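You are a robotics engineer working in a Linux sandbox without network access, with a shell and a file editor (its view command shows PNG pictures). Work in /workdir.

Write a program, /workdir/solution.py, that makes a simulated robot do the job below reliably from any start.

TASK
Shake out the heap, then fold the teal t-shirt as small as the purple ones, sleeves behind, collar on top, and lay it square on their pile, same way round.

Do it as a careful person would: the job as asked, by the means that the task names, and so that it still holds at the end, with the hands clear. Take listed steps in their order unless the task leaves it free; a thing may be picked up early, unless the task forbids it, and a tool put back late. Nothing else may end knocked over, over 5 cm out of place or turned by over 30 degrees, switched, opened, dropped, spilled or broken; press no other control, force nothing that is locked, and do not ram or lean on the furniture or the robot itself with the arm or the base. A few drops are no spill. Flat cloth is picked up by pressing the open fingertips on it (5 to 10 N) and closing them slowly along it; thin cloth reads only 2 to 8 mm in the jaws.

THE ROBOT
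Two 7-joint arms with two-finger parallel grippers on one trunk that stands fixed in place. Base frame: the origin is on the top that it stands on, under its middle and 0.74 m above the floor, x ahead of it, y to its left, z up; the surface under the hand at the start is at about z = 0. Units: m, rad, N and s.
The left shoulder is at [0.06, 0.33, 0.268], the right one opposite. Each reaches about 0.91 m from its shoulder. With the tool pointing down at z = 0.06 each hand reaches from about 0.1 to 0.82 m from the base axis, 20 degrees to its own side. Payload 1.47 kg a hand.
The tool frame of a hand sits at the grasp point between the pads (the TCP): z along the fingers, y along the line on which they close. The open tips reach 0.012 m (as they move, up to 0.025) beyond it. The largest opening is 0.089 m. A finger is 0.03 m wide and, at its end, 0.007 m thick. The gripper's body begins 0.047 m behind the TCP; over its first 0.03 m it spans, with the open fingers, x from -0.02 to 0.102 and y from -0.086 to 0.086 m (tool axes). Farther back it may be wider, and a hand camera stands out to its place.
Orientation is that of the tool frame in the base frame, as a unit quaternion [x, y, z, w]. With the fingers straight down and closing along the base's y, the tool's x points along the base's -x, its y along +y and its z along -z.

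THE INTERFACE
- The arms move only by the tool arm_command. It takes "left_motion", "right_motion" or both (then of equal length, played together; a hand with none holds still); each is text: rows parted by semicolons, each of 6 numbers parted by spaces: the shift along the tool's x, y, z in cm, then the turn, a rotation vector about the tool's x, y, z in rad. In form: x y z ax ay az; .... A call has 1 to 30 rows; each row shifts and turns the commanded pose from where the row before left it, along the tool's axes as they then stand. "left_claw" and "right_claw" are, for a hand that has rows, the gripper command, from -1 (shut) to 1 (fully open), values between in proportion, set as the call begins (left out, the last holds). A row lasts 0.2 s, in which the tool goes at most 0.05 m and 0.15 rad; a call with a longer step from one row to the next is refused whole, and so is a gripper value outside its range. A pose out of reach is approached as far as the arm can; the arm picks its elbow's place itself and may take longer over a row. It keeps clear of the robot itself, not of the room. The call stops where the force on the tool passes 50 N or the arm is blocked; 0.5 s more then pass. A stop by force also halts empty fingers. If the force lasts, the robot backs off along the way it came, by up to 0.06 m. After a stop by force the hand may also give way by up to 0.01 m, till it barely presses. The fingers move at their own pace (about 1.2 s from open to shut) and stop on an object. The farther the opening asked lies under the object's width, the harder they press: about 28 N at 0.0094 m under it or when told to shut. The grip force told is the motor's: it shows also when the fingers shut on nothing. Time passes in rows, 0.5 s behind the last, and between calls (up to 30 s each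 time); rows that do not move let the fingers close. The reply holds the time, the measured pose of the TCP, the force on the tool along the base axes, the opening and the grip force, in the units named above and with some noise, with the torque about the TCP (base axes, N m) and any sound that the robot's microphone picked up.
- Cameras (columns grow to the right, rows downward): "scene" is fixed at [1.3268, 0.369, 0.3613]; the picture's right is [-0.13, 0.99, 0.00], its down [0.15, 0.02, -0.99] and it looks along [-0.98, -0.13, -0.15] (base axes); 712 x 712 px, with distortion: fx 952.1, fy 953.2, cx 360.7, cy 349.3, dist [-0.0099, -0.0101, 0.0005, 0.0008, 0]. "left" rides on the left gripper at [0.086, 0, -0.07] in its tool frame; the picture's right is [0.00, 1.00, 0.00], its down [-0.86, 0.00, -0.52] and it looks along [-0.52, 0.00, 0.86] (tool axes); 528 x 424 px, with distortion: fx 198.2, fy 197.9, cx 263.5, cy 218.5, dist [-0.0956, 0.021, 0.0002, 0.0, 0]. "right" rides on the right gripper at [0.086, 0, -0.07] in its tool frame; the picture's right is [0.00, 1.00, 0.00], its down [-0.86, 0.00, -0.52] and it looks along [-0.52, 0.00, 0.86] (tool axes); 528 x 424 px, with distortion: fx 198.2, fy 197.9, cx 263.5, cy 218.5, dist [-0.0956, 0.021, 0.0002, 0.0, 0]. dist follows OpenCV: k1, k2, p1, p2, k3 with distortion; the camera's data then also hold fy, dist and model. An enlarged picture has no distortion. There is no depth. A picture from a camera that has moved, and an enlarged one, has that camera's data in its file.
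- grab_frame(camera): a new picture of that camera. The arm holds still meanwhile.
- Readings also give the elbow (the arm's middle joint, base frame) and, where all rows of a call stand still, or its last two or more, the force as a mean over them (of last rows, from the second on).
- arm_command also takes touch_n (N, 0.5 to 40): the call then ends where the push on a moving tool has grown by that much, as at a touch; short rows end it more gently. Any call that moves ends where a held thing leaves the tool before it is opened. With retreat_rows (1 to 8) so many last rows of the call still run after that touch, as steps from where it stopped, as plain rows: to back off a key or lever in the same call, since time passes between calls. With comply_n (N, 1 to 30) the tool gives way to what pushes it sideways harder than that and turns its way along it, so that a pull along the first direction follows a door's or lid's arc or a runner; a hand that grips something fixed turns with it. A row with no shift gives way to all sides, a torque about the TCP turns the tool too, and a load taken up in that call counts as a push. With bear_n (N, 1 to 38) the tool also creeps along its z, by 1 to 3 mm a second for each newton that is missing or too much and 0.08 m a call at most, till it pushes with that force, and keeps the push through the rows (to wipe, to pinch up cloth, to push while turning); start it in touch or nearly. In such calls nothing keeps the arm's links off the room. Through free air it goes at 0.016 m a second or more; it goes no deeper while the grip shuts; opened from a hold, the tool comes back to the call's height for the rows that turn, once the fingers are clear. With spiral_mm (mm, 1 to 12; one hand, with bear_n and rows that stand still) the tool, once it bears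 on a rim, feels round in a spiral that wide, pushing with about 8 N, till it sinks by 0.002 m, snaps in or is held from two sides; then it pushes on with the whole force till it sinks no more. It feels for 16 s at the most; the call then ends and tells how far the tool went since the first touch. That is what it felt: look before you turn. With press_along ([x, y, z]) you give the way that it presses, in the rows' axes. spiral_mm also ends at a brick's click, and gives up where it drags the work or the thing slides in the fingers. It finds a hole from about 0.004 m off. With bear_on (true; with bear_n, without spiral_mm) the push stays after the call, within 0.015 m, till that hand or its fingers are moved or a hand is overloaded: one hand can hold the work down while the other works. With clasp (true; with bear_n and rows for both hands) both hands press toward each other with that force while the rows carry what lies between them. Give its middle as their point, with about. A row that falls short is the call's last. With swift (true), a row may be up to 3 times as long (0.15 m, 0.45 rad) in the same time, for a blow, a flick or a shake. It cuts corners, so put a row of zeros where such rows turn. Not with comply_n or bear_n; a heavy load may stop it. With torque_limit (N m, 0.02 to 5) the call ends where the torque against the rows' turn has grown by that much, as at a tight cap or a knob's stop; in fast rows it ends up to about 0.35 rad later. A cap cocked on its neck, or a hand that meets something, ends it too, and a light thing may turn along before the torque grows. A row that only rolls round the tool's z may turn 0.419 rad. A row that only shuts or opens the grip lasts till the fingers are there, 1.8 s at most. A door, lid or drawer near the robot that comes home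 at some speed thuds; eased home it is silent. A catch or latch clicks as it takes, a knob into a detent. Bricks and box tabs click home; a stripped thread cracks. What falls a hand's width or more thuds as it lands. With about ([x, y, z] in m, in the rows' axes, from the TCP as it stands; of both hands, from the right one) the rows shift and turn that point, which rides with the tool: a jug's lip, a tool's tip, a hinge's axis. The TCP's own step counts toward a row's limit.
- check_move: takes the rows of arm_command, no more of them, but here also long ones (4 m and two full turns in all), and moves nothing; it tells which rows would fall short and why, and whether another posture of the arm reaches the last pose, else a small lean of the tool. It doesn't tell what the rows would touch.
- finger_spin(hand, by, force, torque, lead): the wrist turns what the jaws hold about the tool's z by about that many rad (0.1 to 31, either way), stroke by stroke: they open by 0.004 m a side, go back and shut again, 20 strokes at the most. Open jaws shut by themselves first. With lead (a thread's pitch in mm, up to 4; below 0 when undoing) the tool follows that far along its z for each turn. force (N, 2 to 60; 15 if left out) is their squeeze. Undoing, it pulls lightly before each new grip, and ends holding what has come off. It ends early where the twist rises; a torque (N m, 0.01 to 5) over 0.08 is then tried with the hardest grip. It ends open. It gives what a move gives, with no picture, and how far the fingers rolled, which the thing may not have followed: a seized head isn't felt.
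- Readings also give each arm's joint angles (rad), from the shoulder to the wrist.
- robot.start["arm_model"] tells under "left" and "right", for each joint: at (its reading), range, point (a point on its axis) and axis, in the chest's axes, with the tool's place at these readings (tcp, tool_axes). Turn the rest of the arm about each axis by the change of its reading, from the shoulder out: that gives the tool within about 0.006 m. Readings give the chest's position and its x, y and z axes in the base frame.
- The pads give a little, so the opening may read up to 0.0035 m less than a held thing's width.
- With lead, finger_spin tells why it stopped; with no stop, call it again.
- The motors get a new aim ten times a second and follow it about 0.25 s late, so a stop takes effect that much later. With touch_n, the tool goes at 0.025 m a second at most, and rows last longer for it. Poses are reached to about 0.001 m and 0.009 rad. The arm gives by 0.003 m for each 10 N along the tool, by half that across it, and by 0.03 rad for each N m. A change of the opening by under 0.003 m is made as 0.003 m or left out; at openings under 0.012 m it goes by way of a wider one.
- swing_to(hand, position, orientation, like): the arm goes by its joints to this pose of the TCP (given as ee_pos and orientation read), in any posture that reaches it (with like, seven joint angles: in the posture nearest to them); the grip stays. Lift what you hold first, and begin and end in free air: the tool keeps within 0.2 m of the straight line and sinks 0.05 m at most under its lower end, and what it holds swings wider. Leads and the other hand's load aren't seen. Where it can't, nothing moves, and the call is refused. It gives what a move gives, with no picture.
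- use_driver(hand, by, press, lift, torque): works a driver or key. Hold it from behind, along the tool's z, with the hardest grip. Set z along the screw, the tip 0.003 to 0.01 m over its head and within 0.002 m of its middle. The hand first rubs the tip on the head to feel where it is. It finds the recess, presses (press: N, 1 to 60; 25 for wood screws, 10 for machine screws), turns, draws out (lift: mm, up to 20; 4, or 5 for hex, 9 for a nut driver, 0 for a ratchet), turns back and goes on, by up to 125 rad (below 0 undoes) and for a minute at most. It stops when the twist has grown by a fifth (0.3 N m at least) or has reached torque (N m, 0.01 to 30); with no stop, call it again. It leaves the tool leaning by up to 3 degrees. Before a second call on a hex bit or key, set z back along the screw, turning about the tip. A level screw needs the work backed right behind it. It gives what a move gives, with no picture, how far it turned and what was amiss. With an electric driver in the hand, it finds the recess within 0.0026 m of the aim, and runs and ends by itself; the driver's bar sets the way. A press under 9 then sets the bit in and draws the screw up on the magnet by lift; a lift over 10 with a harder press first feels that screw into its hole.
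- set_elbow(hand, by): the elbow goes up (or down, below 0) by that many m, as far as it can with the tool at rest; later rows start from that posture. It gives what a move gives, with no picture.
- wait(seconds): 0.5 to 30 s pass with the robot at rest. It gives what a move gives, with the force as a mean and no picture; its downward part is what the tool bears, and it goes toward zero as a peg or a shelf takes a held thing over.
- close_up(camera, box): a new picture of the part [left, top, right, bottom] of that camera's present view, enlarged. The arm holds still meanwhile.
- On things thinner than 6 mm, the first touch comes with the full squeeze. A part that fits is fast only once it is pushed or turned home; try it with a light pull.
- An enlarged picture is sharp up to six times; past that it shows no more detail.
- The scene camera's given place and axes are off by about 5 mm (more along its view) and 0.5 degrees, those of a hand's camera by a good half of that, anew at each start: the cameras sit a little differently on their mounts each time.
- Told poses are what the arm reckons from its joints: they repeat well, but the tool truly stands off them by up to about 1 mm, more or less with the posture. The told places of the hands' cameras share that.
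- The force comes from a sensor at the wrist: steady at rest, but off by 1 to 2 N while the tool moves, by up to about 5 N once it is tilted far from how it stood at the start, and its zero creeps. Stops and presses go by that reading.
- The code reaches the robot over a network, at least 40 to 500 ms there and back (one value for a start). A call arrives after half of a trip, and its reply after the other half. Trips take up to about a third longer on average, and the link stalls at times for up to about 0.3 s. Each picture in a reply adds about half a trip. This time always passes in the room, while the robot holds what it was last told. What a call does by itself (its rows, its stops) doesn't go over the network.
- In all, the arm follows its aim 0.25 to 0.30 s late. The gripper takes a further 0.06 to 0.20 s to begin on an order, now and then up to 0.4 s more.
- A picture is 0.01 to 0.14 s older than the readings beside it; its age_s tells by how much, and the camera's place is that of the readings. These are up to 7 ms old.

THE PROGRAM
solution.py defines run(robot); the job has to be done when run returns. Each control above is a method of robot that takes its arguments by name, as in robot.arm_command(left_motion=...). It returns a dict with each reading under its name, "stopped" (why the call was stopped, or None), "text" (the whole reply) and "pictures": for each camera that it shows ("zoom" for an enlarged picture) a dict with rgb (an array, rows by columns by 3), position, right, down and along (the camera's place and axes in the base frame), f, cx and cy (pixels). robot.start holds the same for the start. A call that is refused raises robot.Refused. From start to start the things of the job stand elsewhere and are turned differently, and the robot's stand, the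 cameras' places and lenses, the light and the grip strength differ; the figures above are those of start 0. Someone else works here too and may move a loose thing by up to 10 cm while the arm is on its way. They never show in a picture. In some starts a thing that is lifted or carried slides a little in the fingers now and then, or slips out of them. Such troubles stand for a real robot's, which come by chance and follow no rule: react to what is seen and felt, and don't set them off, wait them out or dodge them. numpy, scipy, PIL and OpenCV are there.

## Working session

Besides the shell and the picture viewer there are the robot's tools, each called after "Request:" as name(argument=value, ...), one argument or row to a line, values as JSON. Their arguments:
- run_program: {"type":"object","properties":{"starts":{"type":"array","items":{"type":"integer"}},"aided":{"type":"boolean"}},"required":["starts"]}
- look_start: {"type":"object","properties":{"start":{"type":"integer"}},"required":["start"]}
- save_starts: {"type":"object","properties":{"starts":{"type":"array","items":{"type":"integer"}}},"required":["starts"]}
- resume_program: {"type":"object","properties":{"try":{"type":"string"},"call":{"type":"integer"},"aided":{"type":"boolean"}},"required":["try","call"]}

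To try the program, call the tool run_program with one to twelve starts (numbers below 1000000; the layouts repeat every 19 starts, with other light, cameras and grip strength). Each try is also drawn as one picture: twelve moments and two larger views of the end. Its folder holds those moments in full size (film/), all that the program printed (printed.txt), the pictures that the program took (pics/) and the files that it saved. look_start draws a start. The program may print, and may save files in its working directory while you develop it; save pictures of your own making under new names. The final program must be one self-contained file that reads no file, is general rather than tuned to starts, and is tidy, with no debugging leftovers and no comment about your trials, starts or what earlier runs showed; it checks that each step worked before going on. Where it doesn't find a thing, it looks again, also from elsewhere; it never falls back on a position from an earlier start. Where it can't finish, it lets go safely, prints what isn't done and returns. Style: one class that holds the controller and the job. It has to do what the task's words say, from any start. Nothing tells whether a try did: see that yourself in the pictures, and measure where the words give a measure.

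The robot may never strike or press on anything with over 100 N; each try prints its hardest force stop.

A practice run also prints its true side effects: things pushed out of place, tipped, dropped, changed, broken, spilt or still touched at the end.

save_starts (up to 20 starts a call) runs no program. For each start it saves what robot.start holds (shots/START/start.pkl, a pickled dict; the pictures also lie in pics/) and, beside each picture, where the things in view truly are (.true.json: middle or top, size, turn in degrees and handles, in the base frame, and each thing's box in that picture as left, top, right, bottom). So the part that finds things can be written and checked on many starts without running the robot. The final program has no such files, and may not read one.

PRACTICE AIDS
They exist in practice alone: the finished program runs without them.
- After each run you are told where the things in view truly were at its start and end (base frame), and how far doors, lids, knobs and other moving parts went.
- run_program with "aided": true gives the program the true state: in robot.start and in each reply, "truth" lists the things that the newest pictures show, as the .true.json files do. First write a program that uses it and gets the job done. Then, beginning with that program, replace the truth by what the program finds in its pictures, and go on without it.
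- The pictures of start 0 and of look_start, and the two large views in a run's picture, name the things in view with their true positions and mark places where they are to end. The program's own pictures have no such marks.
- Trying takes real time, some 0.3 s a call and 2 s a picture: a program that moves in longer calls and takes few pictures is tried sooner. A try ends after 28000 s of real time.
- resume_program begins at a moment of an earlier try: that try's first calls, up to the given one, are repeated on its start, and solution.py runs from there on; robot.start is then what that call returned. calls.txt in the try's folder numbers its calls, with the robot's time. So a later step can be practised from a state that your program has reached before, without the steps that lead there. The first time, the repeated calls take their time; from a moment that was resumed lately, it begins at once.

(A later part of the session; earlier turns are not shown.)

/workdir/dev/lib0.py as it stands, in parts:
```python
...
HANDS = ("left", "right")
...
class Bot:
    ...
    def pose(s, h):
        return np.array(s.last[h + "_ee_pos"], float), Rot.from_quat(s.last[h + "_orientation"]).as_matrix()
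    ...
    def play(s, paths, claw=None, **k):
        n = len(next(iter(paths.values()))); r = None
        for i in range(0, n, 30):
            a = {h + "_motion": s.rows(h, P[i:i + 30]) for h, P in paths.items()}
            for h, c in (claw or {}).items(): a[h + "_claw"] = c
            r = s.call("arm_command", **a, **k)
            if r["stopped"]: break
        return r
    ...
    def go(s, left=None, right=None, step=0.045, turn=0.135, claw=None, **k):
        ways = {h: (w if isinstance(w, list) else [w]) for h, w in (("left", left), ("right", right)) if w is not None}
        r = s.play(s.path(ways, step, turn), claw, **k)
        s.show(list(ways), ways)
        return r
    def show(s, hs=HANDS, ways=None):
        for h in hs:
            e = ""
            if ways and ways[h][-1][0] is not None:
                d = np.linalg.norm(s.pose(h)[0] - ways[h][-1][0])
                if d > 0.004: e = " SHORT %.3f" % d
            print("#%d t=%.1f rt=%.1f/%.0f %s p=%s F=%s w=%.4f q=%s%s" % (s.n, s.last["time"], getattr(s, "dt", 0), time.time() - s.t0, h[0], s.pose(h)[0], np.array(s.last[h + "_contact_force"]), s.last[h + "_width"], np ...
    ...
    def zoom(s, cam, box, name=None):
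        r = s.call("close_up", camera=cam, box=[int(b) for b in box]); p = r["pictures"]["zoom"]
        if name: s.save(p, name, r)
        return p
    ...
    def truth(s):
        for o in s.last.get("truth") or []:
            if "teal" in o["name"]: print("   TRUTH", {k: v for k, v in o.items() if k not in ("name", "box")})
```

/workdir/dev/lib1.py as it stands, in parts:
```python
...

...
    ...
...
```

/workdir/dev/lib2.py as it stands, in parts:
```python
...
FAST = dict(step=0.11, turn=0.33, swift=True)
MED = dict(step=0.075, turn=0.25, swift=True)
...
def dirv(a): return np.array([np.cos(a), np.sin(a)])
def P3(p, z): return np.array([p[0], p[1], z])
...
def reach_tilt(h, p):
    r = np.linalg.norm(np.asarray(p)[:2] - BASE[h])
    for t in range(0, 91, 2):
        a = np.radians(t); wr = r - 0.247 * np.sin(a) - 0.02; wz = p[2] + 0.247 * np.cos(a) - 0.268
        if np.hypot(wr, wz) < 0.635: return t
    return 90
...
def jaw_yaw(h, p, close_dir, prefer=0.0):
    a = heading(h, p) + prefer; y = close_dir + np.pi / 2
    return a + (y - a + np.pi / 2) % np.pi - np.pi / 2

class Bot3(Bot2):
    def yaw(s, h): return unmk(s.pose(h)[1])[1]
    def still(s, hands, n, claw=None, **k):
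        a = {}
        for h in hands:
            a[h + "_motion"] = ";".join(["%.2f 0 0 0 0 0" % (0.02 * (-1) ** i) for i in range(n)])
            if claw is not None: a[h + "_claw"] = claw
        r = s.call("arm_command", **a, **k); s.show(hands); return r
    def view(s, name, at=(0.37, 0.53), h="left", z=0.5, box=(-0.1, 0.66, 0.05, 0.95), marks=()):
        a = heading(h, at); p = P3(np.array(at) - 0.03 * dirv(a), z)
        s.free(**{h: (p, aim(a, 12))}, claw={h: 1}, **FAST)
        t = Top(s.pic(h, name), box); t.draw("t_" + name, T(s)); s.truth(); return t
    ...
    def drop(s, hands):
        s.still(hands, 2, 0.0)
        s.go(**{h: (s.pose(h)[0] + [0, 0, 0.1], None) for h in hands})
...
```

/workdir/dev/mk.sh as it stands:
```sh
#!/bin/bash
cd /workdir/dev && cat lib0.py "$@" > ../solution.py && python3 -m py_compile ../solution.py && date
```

View /workdir/tmp/a.jpg

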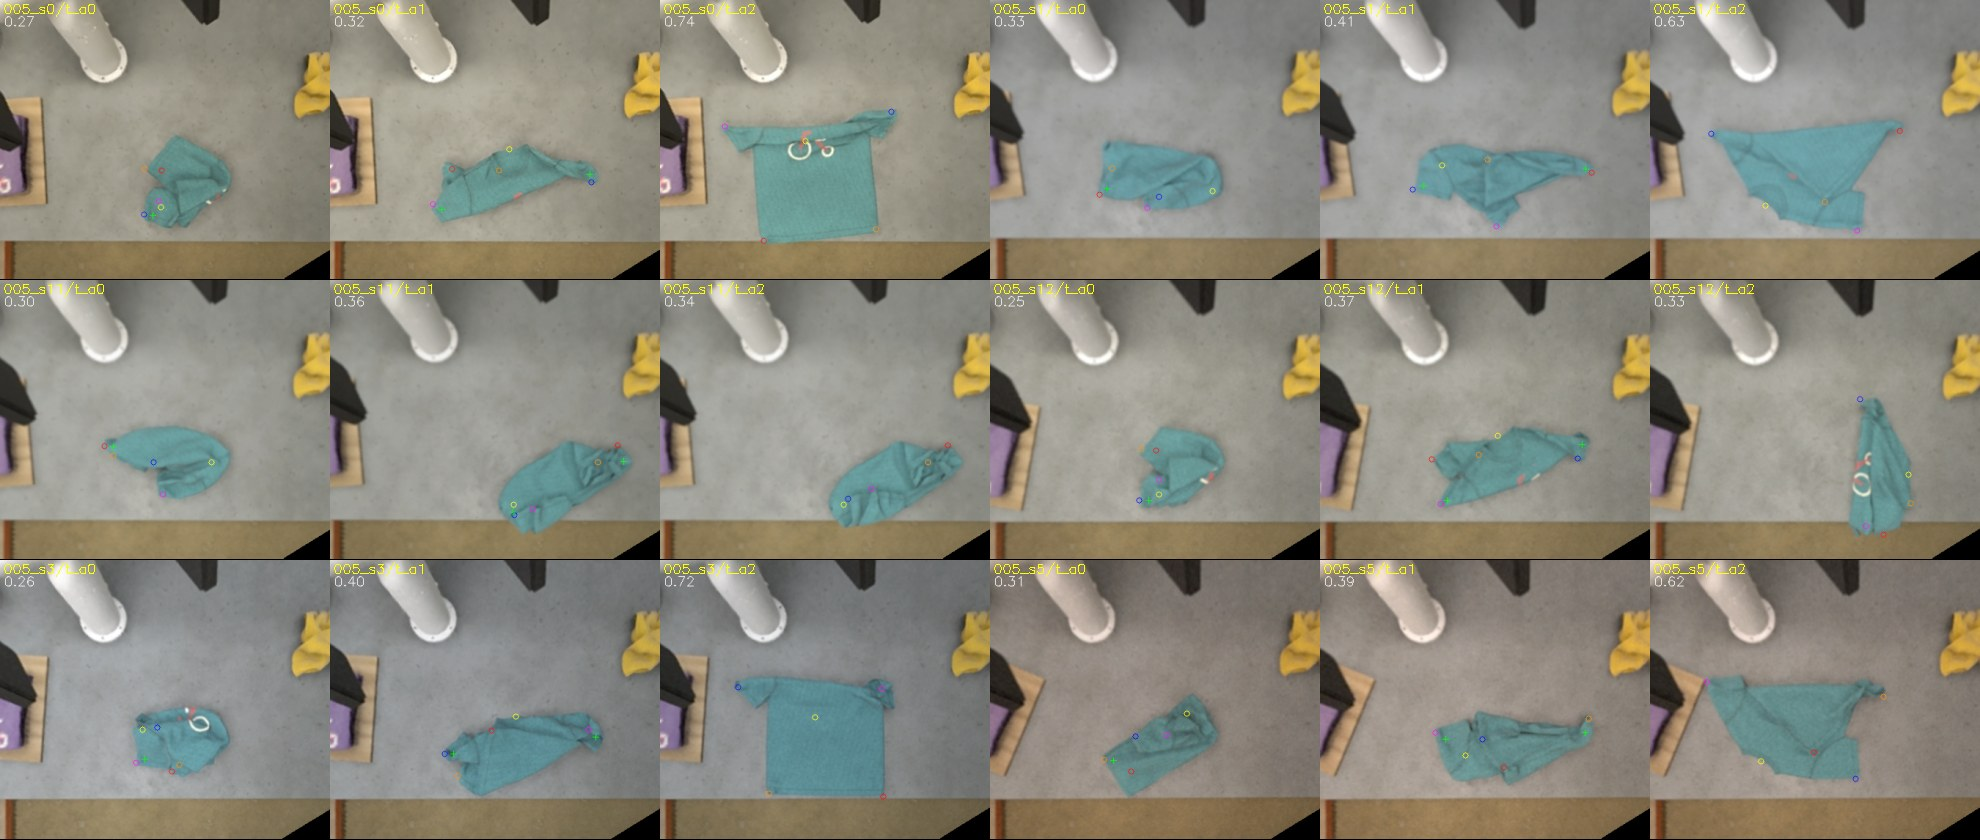

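```bash
cd /workdir; python3 -c "
import cv2,numpy as np
ims=[cv2.resize(cv2.imread('runs/005_start%d/t_a2.png'%i)[120:350,50:370],None,fx=2.5,fy=2.5,interpolation=cv2.INTER_CUBIC) for i in (0,1,3,5)]
cv2.imwrite('tmp/a.jpg',np.vstack([np.hstack(ims[:2]),np.hstack(ims[2:])]))"; for s in 11 12; do grep -E "^#(13|14|15|16|17|24|25|26) |STOP|variant" runs/005_start$s/log.txt | cut -c1-90; done; grep -h variant runs/005*/log.txt
```

```text
variant 1
#13 t=22.4 rt=6.4/113 l p=[0.355 0.357 0.026] F=[-0.2 -0.1  0.2] w=0.0502 q=[-0.21 -0.1   
#14 t=25.9 rt=19.7/133 l p=[0.356 0.357 0.027] F=[-1.   0.3  6.9] w=0.0063 q=[-0.22 -0.1  
#15 t=28.4 rt=17.7/150 l p=[0.4   0.279 0.556] F=[-0.1  0.  -1.1] w=0.0059 q=[ 0.08 -0.15 
#16 t=29.9 rt=8.4/159 l p=[0.399 0.279 0.557] F=[-0.2 -0.1 -0.8] w=0.0059 q=[ 0.08 -0.15  
#17 t=33.8 rt=24.5/183 l p=[0.36  0.763 0.042] F=[-0.1 -0.4  0.9] w=0.0053 q=[-0.57  0.5  
#24 t=43.2 rt=0.8/212 l p=[0.4   0.811 0.137] F=[-0.2  0.   0.1] w=0.0502 q=[-0.59  0.52 -
#24 t=43.2 rt=0.8/212 r p=[0.552 0.418 0.163] F=[-1.3  0.  -0.7] w=0.0502 q=[ 0.99  1.57 -
#25 t=45.1 rt=1.8/214 l p=[0.4   0.811 0.132] F=[ 0.1 -0.1 -0.1] w=0.0000 q=[-0.59  0.52 -
#25 t=45.1 rt=1.8/214 r p=[0.552 0.418 0.163] F=[-1.2  0.3 -0.8] w=0.0000 q=[ 0.99  1.59 -
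#26 t=49.6 rt=4.3/218 l p=[0.5   0.286 0.501] F=[-0.3  0.2  0. ] w=0.0000 q=[ 0.04  0.02  
#26 t=49.6 rt=4.3/218 r p=[ 0.501 -0.049  0.499] F=[-0.2 -0.1 -0.1] w=0.0000 q=[ 1.    0.0
variant 1
#13 t=24.1 rt=7.5/112 l p=[0.5   0.482 0.026] F=[-0.4 -0.2  2.3] w=0.0496 q=[ 0.1   0.37 -
#14 t=28.5 rt=26.9/139 l p=[0.502 0.482 0.028] F=[0.9 0.1 7.1] w=0.0044 q=[ 0.1   0.37 -0.
#15 t=31.1 rt=17.8/157 l p=[0.4   0.281 0.557] F=[ 0.  -0.3 -0.7] w=0.0044 q=[ 0.34 -0.15 
#16 t=32.8 rt=7.7/165 l p=[0.4   0.282 0.557] F=[ 0.1 -0.2 -1.2] w=0.0044 q=[ 0.32 -0.15 -
#17 t=36.7 rt=23.1/188 l p=[0.358 0.76  0.04 ] F=[ 0.2 -0.9 -0.1] w=0.0044 q=[-0.38  0.55 
#24 t=47.2 rt=7.8/223 l p=[0.347 0.765 0.028] F=[ 0.7 -0.8  3.8] w=0.0500 q=[-0.48  0.55 -
#24 t=47.2 rt=7.8/223 r p=[0.5   0.399 0.034] F=[ 0.  -0.8  2.4] w=0.0508 q=[ 0.99  1.37 -
#25 t=51.0 rt=27.2/251 l p=[0.347 0.766 0.029] F=[-1.3 -0.2  7.2] w=0.0044 q=[-0.48  0.55 
#25 t=51.0 rt=27.2/251 r p=[0.508 0.411 0.025] F=[-0.7 -1.5  3.9] w=0.0000 q=[ 0.96  1.51 
#26 t=55.1 rt=25.0/276 l p=[0.499 0.347 0.497] F=[ 0.1  0.2 -0.7] w=0.0040 q=[ 0.08  0.   
#26 t=55.1 rt=25.0/276 r p=[ 0.504 -0.047  0.497] F=[ 0.1 -0.2  0.1] w=0.0000 q=[ 0.54  0.
variant 1
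variant 1
variant 1
variant 1
variant 0
variant 1
```

View /workdir/tmp/a.jpg

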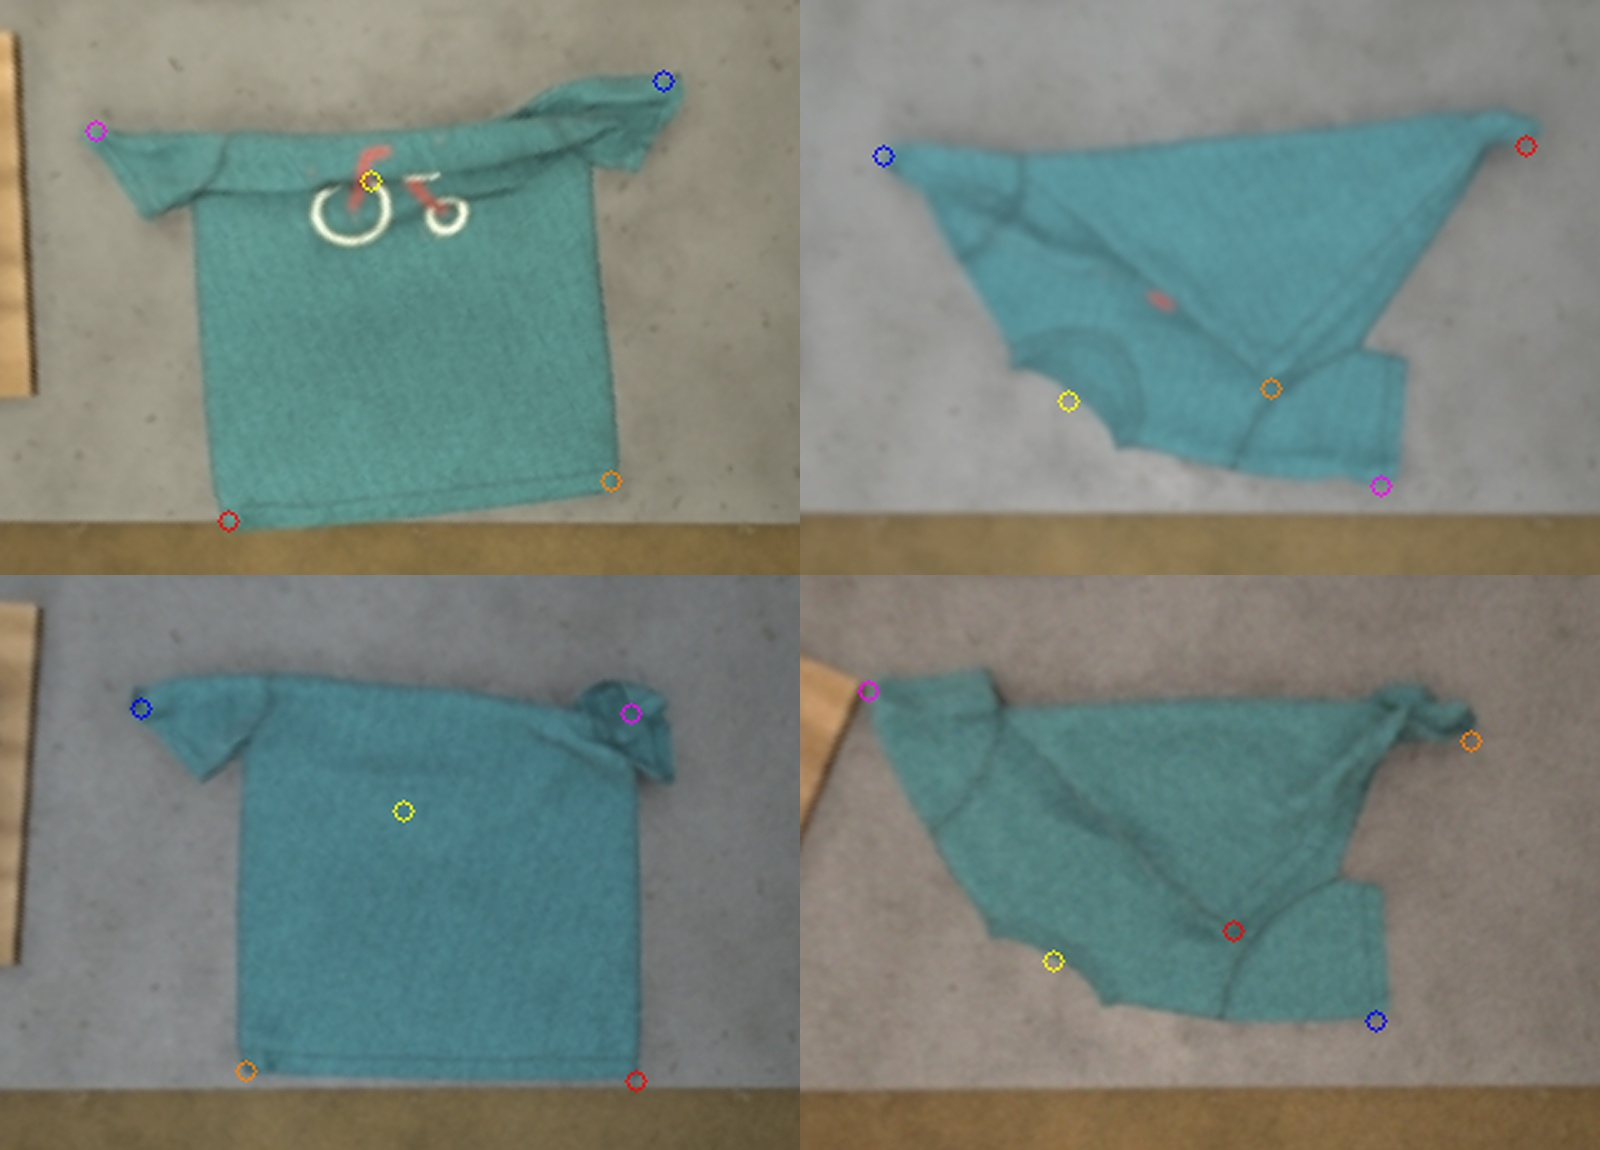

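```bash
cd /workdir/dev && cat > lib3.py <<'EOF'

def seq(L): return {h: [w[h] for w in L] for h in L[0]}
class Bot4(Bot3):
    def pose_at(s, h, p, yaw):
        """pose with the jaws level: leans only about the jaw axis"""
        p = np.asarray(p, float); t = np.radians(reach_tilt(h, p)); a = heading(h, p); x = dirv(yaw); c = x @ dirv(a)
        if p[2] < 0.08 and t > 0: return p, mk(x * np.sign(c) * min(t / max(abs(c), 0.3), 0.6), yaw)
        return p, mk(t * dirv(a), yaw)
    def pinch(s, spots, width=0.05, force=7, z=0.03):
        c = width / 0.089 * 2 - 1; ways = {}
        for h, (p, cd) in spots.items():
            lo = s.pose_at(h, P3(p, z), jaw_yaw(h, p, cd)); ways[h] = [(lo[0] + [0, 0, 0.08], lo[1]), lo]
        s.free(**{h: w[0] for h, w in ways.items()}, claw={h: c for h in spots}, **FAST)
        s.go(**{h: w[1] for h, w in ways.items()})
        s.still(list(spots), 2, bear_n=force)
        s.still(list(spots), 2, -1, bear_n=force)
    def pair(s, mid, ang, span, z, rel):
        u = dirv(ang) * span / 2
        return {h: s.pose_at(h, P3(np.asarray(mid) + SIDE[h] * u, z), ang + rel[h]) for h in HANDS}
    def spread(s, spots, endL, endR, span=None, z=0.47):
        s.pinch(spots)
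        pl, pr = s.pose("left")[0][:2], s.pose("right")[0][:2]; d = pl - pr; a0 = np.arctan2(d[1], d[0]); sp0 = np.linalg.norm(d); span = span or sp0
        d = np.array(endL) - endR; a1 = np.arctan2(d[1], d[0]); m1 = (np.array(endL) + endR) / 2; a0 = a1 + wrap(a0 - a1)
        rel = {}
        for h in HANDS:
            rel[h] = s.yaw(h) - a0
            e = wrap(a1 + rel[h] - heading(h, endL if h == "left" else endR))
            if abs(e) > 2.4: rel[h] -= e - np.sign(e) * 2.4
        m0 = (pl + pr) / 2; mc = np.array([0.45, 0.3]); am = np.pi / 2
        s.free(**seq([s.pair(m0 + [0.02, 0], a0, sp0, 0.15, rel), s.pair((m0 + mc) / 2 + [0.02, 0], (a0 + am) / 2, sp0, 0.35, rel), s.pair(mc, am, span, z, rel)]), **MED)
        base = {h: s.pose(h) for h in HANDS}
        s.play({h: [(base[h][0] + [dx, 0, dz], base[h][1]) for dx, dz in [(0.05, -0.02), (-0.05, -0.02), (0.05, -0.02), (-0.05, -0.02), (0, 0)]] for h in HANDS}, swift=True); s.show(); s.truth()
        def at(xr, z, a): return s.pair(np.array([xr, endR[1] - 0.02 * (xr > 0.4)]) + dirv(a) * span / 2, a, span, z, rel)
        s.free(**seq([at(0.64, 0.38, am), at(0.65, 0.1, am)]), **MED)
        s.free(**seq([at(0.56, 0.05, (am + a1) / 2), s.pair(m1, a1, span, 0.04, rel)]))
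        s.drop(HANDS)
        s.free(right=out("right", [0.42, -0.1, 0.35], 10), **FAST)
EOF
cat > e4.py <<'EOF'
@guard
def run(robot):
    b = Bot4(robot)
    hem = np.array([0.537, 0.345]); tip = np.array([0.246, 0.261])
    b.spread({"left": (tip + [0.008, 0.02], 0.0), "right": (hem + [-0.016, 0.016], -np.pi / 4)}, [0.11, 0.54], [0.25, 0.255], span=0.30)
    t = b.view("b0")
    b.zoom("left", [100, 30, 430, 295], "b0z")
EOF
./mk.sh lib1.py kin.py lib2.py lib3.py e4.py && python3 fake.py | grep -v TRUTH | grep -E "^ +\[|SHORT" | cut -c1-170
```

```text
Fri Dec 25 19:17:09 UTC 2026
      [left rows 15 minelbowx -0.16 err 0.000 dq 0.27 elbow [-0.13  0.4   0.48] wrist [0.18 0.31 0.36]] !!!!
      [right rows 15 minelbowx 0.08 err 0.000 dq 0.18 elbow [ 0.2  -0.08  0.34] wrist [0.39 0.21 0.27]] 
      [left rows 2 minelbowx -0.13 err 0.021 dq 0.28 elbow [-0.03  0.37  0.55] wrist [0.19 0.31 0.28]] !!!!
      [right rows 2 minelbowx 0.18 err 0.000 dq 0.09 elbow [ 0.2  -0.07  0.3 ] wrist [0.39 0.21 0.19]] 
#2 t=4.7 rt=0.0/0 l p=[0.27  0.279 0.04 ] F=[0. 0. 0.] w=0.0888 q=[ 0.32 -0.52 -0.15  3.16 -0.16  0.47 -1.23] SHORT 0.019
      [left rows 2 minelbowx -0.08 err 0.000 dq 0.00 elbow [-0.03  0.37  0.55] wrist [0.19 0.31 0.28]] 
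      [right rows 2 minelbowx 0.19 err 0.000 dq 0.00 elbow [ 0.2  -0.07  0.3 ] wrist [0.39 0.21 0.19]] 
      [left rows 2 minelbowx -0.08 err 0.000 dq 0.00 elbow [-0.03  0.37  0.55] wrist [0.19 0.31 0.28]] 
      [right rows 2 minelbowx 0.19 err 0.000 dq 0.00 elbow [ 0.2  -0.07  0.3 ] wrist [0.39 0.21 0.19]] 
      [left rows 28 minelbowx -0.14 err 0.000 dq 0.33 elbow [0.08 0.33 0.57] wrist [0.38 0.43 0.72]] !!!!
      [right rows 28 minelbowx 0.07 err 0.000 dq 0.23 elbow [ 0.1  -0.25  0.55] wrist [0.33 0.01 0.65]] 
      [left rows 5 minelbowx -0.02 err 0.000 dq 0.33 elbow [0.08 0.33 0.57] wrist [0.38 0.43 0.72]] 
      [right rows 5 minelbowx 0.05 err 0.000 dq 0.38 elbow [ 0.09 -0.24  0.55] wrist [0.32 0.01 0.65]] 
      [left rows 8 minelbowx 0.05 err 0.000 dq 0.15 elbow [0.26 0.42 0.47] wrist [0.58 0.51 0.35]] 
      [right rows 8 minelbowx 0.06 err 0.000 dq 0.22 elbow [ 0.22 -0.1   0.36] wrist [0.47 0.11 0.24]] 
      [left rows 18 minelbowx 0.00 err 0.000 dq 0.13 elbow [0.01 0.24 0.55] wrist [0.08 0.46 0.29]] 
      [right rows 18 minelbowx 0.09 err 0.515 dq 0.43 elbow [ 0.09 -0.1   0.08] wrist [0.17 0.24 0.01]] !!!!
#8 t=21.2 rt=0.1/0 r p=[ 0.148  0.013 -0.121] F=[0. 0. 0.] w=0.0888 q=[ 1.38  2.06  0.18 -0.05 -0.26  2.47  1.74] SHORT 0.313
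      [left rows 2 minelbowx 0.00 err 0.000 dq 0.00 elbow [0.01 0.24 0.55] wrist [0.08 0.46 0.29]] 
      [right rows 2 minelbowx 0.09 err 0.000 dq 0.00 elbow [ 0.09 -0.1   0.08] wrist [0.17 0.24 0.01]] 
      [left rows 3 minelbowx -0.04 err 0.000 dq 0.22 elbow [-0.04  0.15  0.48] wrist [0.08 0.46 0.39]] 
      [right rows 3 minelbowx 0.08 err 0.109 dq 0.12 elbow [ 0.08 -0.1   0.08] wrist [0.15 0.24 0.01]] !!!!
#10 t=23.5 rt=0.0/0 r p=[ 0.136 -0.013 -0.039] F=[0. 0. 0.] w=0.0888 q=[ 1.43  2.06  0.16 -0.05 -0.33  2.81  1.62] SHORT 0.035
      [right rows 8 minelbowx 0.10 err 0.532 dq 0.36 elbow [ 0.27 -0.13  0.19] wrist [0.52 0.1  0.25]] !!!!
#11 t=25.8 rt=0.0/0 r p=[ 0.395 -0.108  0.168] F=[0. 0. 0.] w=0.0888 q=[ 0.75  1.66  0.07 -0.05 -0.67  2.99 -0.5 ] SHORT 0.184
      [left rows 9 minelbowx -0.13 err 0.000 dq 0.24 elbow [-0.04  0.34  0.55] wrist [0.23 0.46 0.73]] !!!!
```

```bash
cd /workdir/dev && wc -l *.py && cat lib0.py lib1.py kin.py
```

```text
   16 e1.py
   36 e2.py
   38 e3.py
    7 e4.py
   35 fake.py
   24 kin.py
   88 lib0.py
   75 lib1.py
   82 lib2.py
   37 lib3.py
   20 mont.py
  458 total
import time, pickle, json
import numpy as np
import cv2
from scipy.spatial.transform import Rotation as Rot, Slerp

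np.set_printoptions(precision=3, suppress=True, linewidth=160)
DOWN = np.diag([-1.0, 1.0, -1.0])
HANDS = ("left", "right")

def rz(a): return Rot.from_rotvec([0, 0, a]).as_matrix()
def ry(a): return Rot.from_rotvec([0, a, 0]).as_matrix()
def rx(a): return Rot.from_rotvec([a, 0, 0]).as_matrix()
def ori(yaw=0.0, pitch=0.0, roll=0.0):
    """degrees; yaw 0: camera on the robot's side; pitch>0: fingers point forward (along yaw)"""
    return rz(np.radians(yaw)) @ rx(np.radians(roll)) @ ry(-np.radians(pitch)) @ DOWN

class Bot:
    def __init__(s, robot):
        s.r = robot; s.last = robot.start; s.n = 0; s.t0 = time.time()
    def pose(s, h):
        return np.array(s.last[h + "_ee_pos"], float), Rot.from_quat(s.last[h + "_orientation"]).as_matrix()
    def call(s, name, **k):
        t = time.time()
        r = getattr(s.r, name)(**k); s.n += 1
        if "left_ee_pos" in r: s.last = r
        if r.get("stopped"): print("  STOP", name, r["stopped"])
        s.dt = time.time() - t
        return r
    def rows(s, h, poses):
        p, R = s.pose(h); out = []
        for q, Q in poses:
            d = R.T @ (np.asarray(q) - p) * 100; w = Rot.from_matrix(R.T @ Q).as_rotvec()
            out.append("%.3f %.3f %.3f %.5f %.5f %.5f" % (*d, *w)); p, R = np.asarray(q, float), Q
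        return ";".join(out)
    def play(s, paths, claw=None, **k):
        n = len(next(iter(paths.values()))); r = None
        for i in range(0, n, 30):
            a = {h + "_motion": s.rows(h, P[i:i + 30]) for h, P in paths.items()}
            for h, c in (claw or {}).items(): a[h + "_claw"] = c
            r = s.call("arm_command", **a, **k)
            if r["stopped"]: break
        return r
    def path(s, ways, step=0.045, turn=0.135):
        """ways: {hand: [(p,R),...]} with equal counts"""
        cur = {h: s.pose(h) for h in ways}; out = {h: [] for h in ways}
        for i in range(len(next(iter(ways.values())))):
            n = 1; tg = {}
            for h in ways:
                q, Q = ways[h][i]
                q = cur[h][0] if q is None else np.asarray(q, float); Q = cur[h][1] if Q is None else Q
                tg[h] = (q, Q)
                n = max(n, int(np.ceil(np.linalg.norm(q - cur[h][0]) / step)), int(np.ceil(Rot.from_matrix(cur[h][1].T @ Q).magnitude() / turn)))
            for h in ways:
                p, R = cur[h]; q, Q = tg[h]; w = Rot.from_matrix(R.T @ Q).as_rotvec()
                out[h] += [(p + (q - p) * j / n, R @ Rot.from_rotvec(w * j / n).as_matrix()) for j in range(1, n + 1)]
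                cur[h] = tg[h]
        return out
    def go(s, left=None, right=None, step=0.045, turn=0.135, claw=None, **k):
        ways = {h: (w if isinstance(w, list) else [w]) for h, w in (("left", left), ("right", right)) if w is not None}
        r = s.play(s.path(ways, step, turn), claw, **k)
        s.show(list(ways), ways)
        return r
    def show(s, hs=HANDS, ways=None):
        for h in hs:
            e = ""
            if ways and ways[h][-1][0] is not None:
                d = np.linalg.norm(s.pose(h)[0] - ways[h][-1][0])
                if d > 0.004: e = " SHORT %.3f" % d
            print("#%d t=%.1f rt=%.1f/%.0f %s p=%s F=%s w=%.4f q=%s%s" % (s.n, s.last["time"], getattr(s, "dt", 0), time.time() - s.t0, h[0], s.pose(h)[0], np.array(s.last[h + "_contact_force"]), s.last[h + "_width"], np.round(s.last[h + "_joint angles"], 2), e))
    def grip(s, claw, n=1, **k):
        a = {}
        for h, c in claw.items():
            a[h + "_motion"] = ";".join(["0 0 0 0 0 0"] * n); a[h + "_claw"] = c
        r = s.call("arm_command", **a, **k); s.show(list(claw)); return r
    def pic(s, cam, name=None):
        r = s.call("grab_frame", camera=cam); p = r["pictures"][cam]
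        if name: s.save(p, name, r)
        return p
    def zoom(s, cam, box, name=None):
        r = s.call("close_up", camera=cam, box=[int(b) for b in box]); p = r["pictures"]["zoom"]
        if name: s.save(p, name, r)
        return p
    def save(s, p, name, r):
        pickle.dump(dict(pic=p, truth=r.get("truth"), read={k: v for k, v in s.last.items() if k not in ("pictures", "text")}), open("v_%s.pkl" % name, "wb"))
        print("#%d pic %s rt=%.1f" % (s.n, name, s.dt), p["rgb"].shape)
    def truth(s):
        for o in s.last.get("truth") or []:
            if "teal" in o["name"]: print("   TRUTH", {k: v for k, v in o.items() if k not in ("name", "box")})

BASE = {"left": np.array([0.06, 0.33]), "right": np.array([0.06, -0.33])}
OTHER = {"left": "right", "right": "left"}
SIDE = {"left": 1.0, "right": -1.0}
OUT = np.diag([1.0, -1.0, -1.0])
def wrap(a): return (a + np.pi) % (2 * np.pi) - np.pi
def heading(h, p): d = np.asarray(p)[:2] - BASE[h]; return np.arctan2(d[1], d[0])
def mk(lean, yaw):
    """lean: 2-vector (rad) toward which the fingers point; yaw: where the camera stands"""
    return Rot.from_rotvec([lean[1], -lean[0], 0]).as_matrix() @ rz(yaw) @ OUT
def unmk(R):
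    z = R[:, 2]; t = np.arccos(np.clip(-z[2], -1, 1)); n = np.hypot(z[0], z[1])
    lean = z[:2] / n * t if n > 1e-9 else np.zeros(2)
    x = Rot.from_rotvec([-lean[1], lean[0], 0]).as_matrix() @ R[:, 0]
    return lean, np.arctan2(x[1], x[0])
def aim(direction, tilt, spin=0.0):
    d = direction; return mk(np.radians(tilt) * np.array([np.cos(d), np.sin(d)]), d + np.radians(spin))
def out(h, p, tilt=0.0, spin=0.0, dh=0.0):
    return np.asarray(p, float), aim(heading(h, p) + np.radians(dh), tilt, spin)

def teal(rgb):
    a = cv2.GaussianBlur(rgb, (0, 0), 0.8).astype(np.float32) + 4
    r, g, b = a[..., 0], a[..., 1], a[..., 2]
    m = ((g > 1.25 * r) & (b > 1.15 * r) & (b < 1.3 * g) & (g > 20)).astype(np.uint8)
    return cv2.morphologyEx(m, cv2.MORPH_OPEN, np.ones((2, 2), np.uint8))
def project(pic, P):
    d = np.asarray(P, float) - pic["position"]
    z = d @ pic["along"]; zz = np.maximum(z, 1e-6)
    x, y = d @ pic["right"] / zz, d @ pic["down"] / zz
    r2 = x * x + y * y; ok = (z > 0.01) & (r2 < 5)
    if pic.get("dist") is not None:
        k1, k2, p1, p2, k3 = pic["dist"]; r2 = np.minimum(r2, 5); k = 1 + r2 * (k1 + r2 * (k2 + r2 * k3))
        x, y = x * k + 2 * p1 * x * y + p2 * (r2 + 2 * x * x), y * k + p1 * (r2 + 2 * y * y) + 2 * p2 * x * y
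    u, v = pic["cx"] + pic["f"] * x, pic["cy"] + pic.get("fy", pic["f"]) * y
    H, W = pic["rgb"].shape[:2]
    return u, v, ok & (u >= 0) & (u <= W - 1) & (v >= 0) & (v <= H - 1)
def sample(pic, img, P):
    u, v, ok = project(pic, P)
    return img[np.where(ok, np.rint(v), 0).astype(int), np.where(ok, np.rint(u), 0).astype(int)], ok

class Bot2(Bot):
    def spin_now(s, h):
        p, R = s.pose(h); lean, yaw = unmk(R); sp = wrap(yaw - heading(h, p))
        q7 = s.last[h + "_joint angles"][6] * SIDE[h]
        if abs(sp) > 1.8 and sp * q7 < 0 and abs(q7) > 1.2: sp -= np.sign(sp) * 2 * np.pi
        return sp
    def free(s, left=None, right=None, step=0.048, turn=0.145, claw=None, **k):
        """moves in cylinder coordinates about each base"""
        ways = {h: (w if isinstance(w, list) else [w]) for h, w in (("left", left), ("right", right)) if w is not None}
        def code(h, p, R, sp=None):
            lean, yaw = unmk(R); a = heading(h, p)
            l = rz(-a)[:2, :2] @ lean
            return np.array([a, np.linalg.norm(p[:2] - BASE[h]), p[2], l[0], l[1], wrap(yaw - a) if sp is None else sp])
        def decode(h, c):
            return np.array([*(BASE[h] + c[1] * np.array([np.cos(c[0]), np.sin(c[0])])), c[2]]), mk(rz(c[0])[:2, :2] @ c[3:5], c[0] + c[5])
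        cur = {h: code(h, *s.pose(h), s.spin_now(h)) for h in ways}; paths = {h: [] for h in ways}
        for i in range(len(next(iter(ways.values())))):
            tg = {h: code(h, np.asarray(ways[h][i][0], float), ways[h][i][1]) for h in ways}
            n = 1
            while True:
                seg = {h: [decode(h, cur[h] + (tg[h] - cur[h]) * j / n) for j in range(n + 1)] for h in ways}
                m = max(max(np.linalg.norm(a[0] - b[0]) / step, Rot.from_matrix(a[1].T @ b[1]).magnitude() / turn) for P in seg.values() for a, b in zip(P, P[1:]))
                if m <= 1: break
                n = max(n + 1, int(n * m))
            for h in ways: paths[h] += seg[h][1:]
            cur = tg
        r = s.play(paths, claw, **k); s.show(list(ways), ways); return r
    def lowest(s, pics, top):
        g = np.stack(np.meshgrid(np.arange(-.16, .161, .006), np.arange(-.16, .161, .006), np.arange(-0.75, -0.1, .006), indexing="ij"), -1).reshape(-1, 3) + top
        g = g[g[:, 2] > 0.06]
        for p in pics:
            m = cv2.dilate(teal(p["rgb"]), np.ones((3, 3), np.uint8))
            v, ok = sample(p, m, g); g = g[ok & (v > 0)]
        z0 = np.sort(g[:, 2])[3]
        return np.array([*g[g[:, 2] < z0 + 0.025][:, :2].mean(0), z0])

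class Kin:
    def __init__(s, start, h):
        m = start["arm_model"][h]; c = np.array(start["chest position"]); A = np.array(start["chest axes"]).T
        s.q0 = np.array(m["at"]); s.lim = np.array(m["range"])
        s.pt = np.array(m["point"]) @ A.T + c; ax = np.array(m["axis"]) @ A.T; s.ax = ax / np.linalg.norm(ax, axis=1)[:, None]
        s.p0 = A @ m["tcp"] + c; s.R0 = Rot.from_matrix(A @ np.array(m["tool_axes"]).T).as_matrix()
    def fk(s, q):
        R, t = np.eye(3), np.zeros(3); pts, axs = [], []
        M = Rot.from_rotvec(s.ax * (q - s.q0)[:, None]).as_matrix()
        for i in range(7):
            p = R @ s.pt[i] + t; pts.append(p); axs.append(R @ s.ax[i])
            R = R @ M[i]; t = p - R @ s.pt[i]
        return R @ s.p0 + t, R @ s.R0, np.array(pts), np.array(axs)
    def ik(s, q, p, R, n=30):
        q = np.array(q, float)
        for _ in range(n):
            tp, tR, pts, axs = s.fk(q)
            e = np.r_[p - tp, 0.3 * Rot.from_matrix(R @ tR.T).as_rotvec()]
            if np.linalg.norm(e) < 3e-4: break
            J = np.vstack([np.cross(axs, tp - pts).T, 0.3 * axs.T])
            dq = J.T @ np.linalg.solve(J @ J.T + 1e-4 * np.eye(6), e)
            q = np.clip(q + dq * min(1, 0.3 / np.abs(dq).max()), s.lim[:, 0], s.lim[:, 1])
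        return q, np.linalg.norm(e)
```

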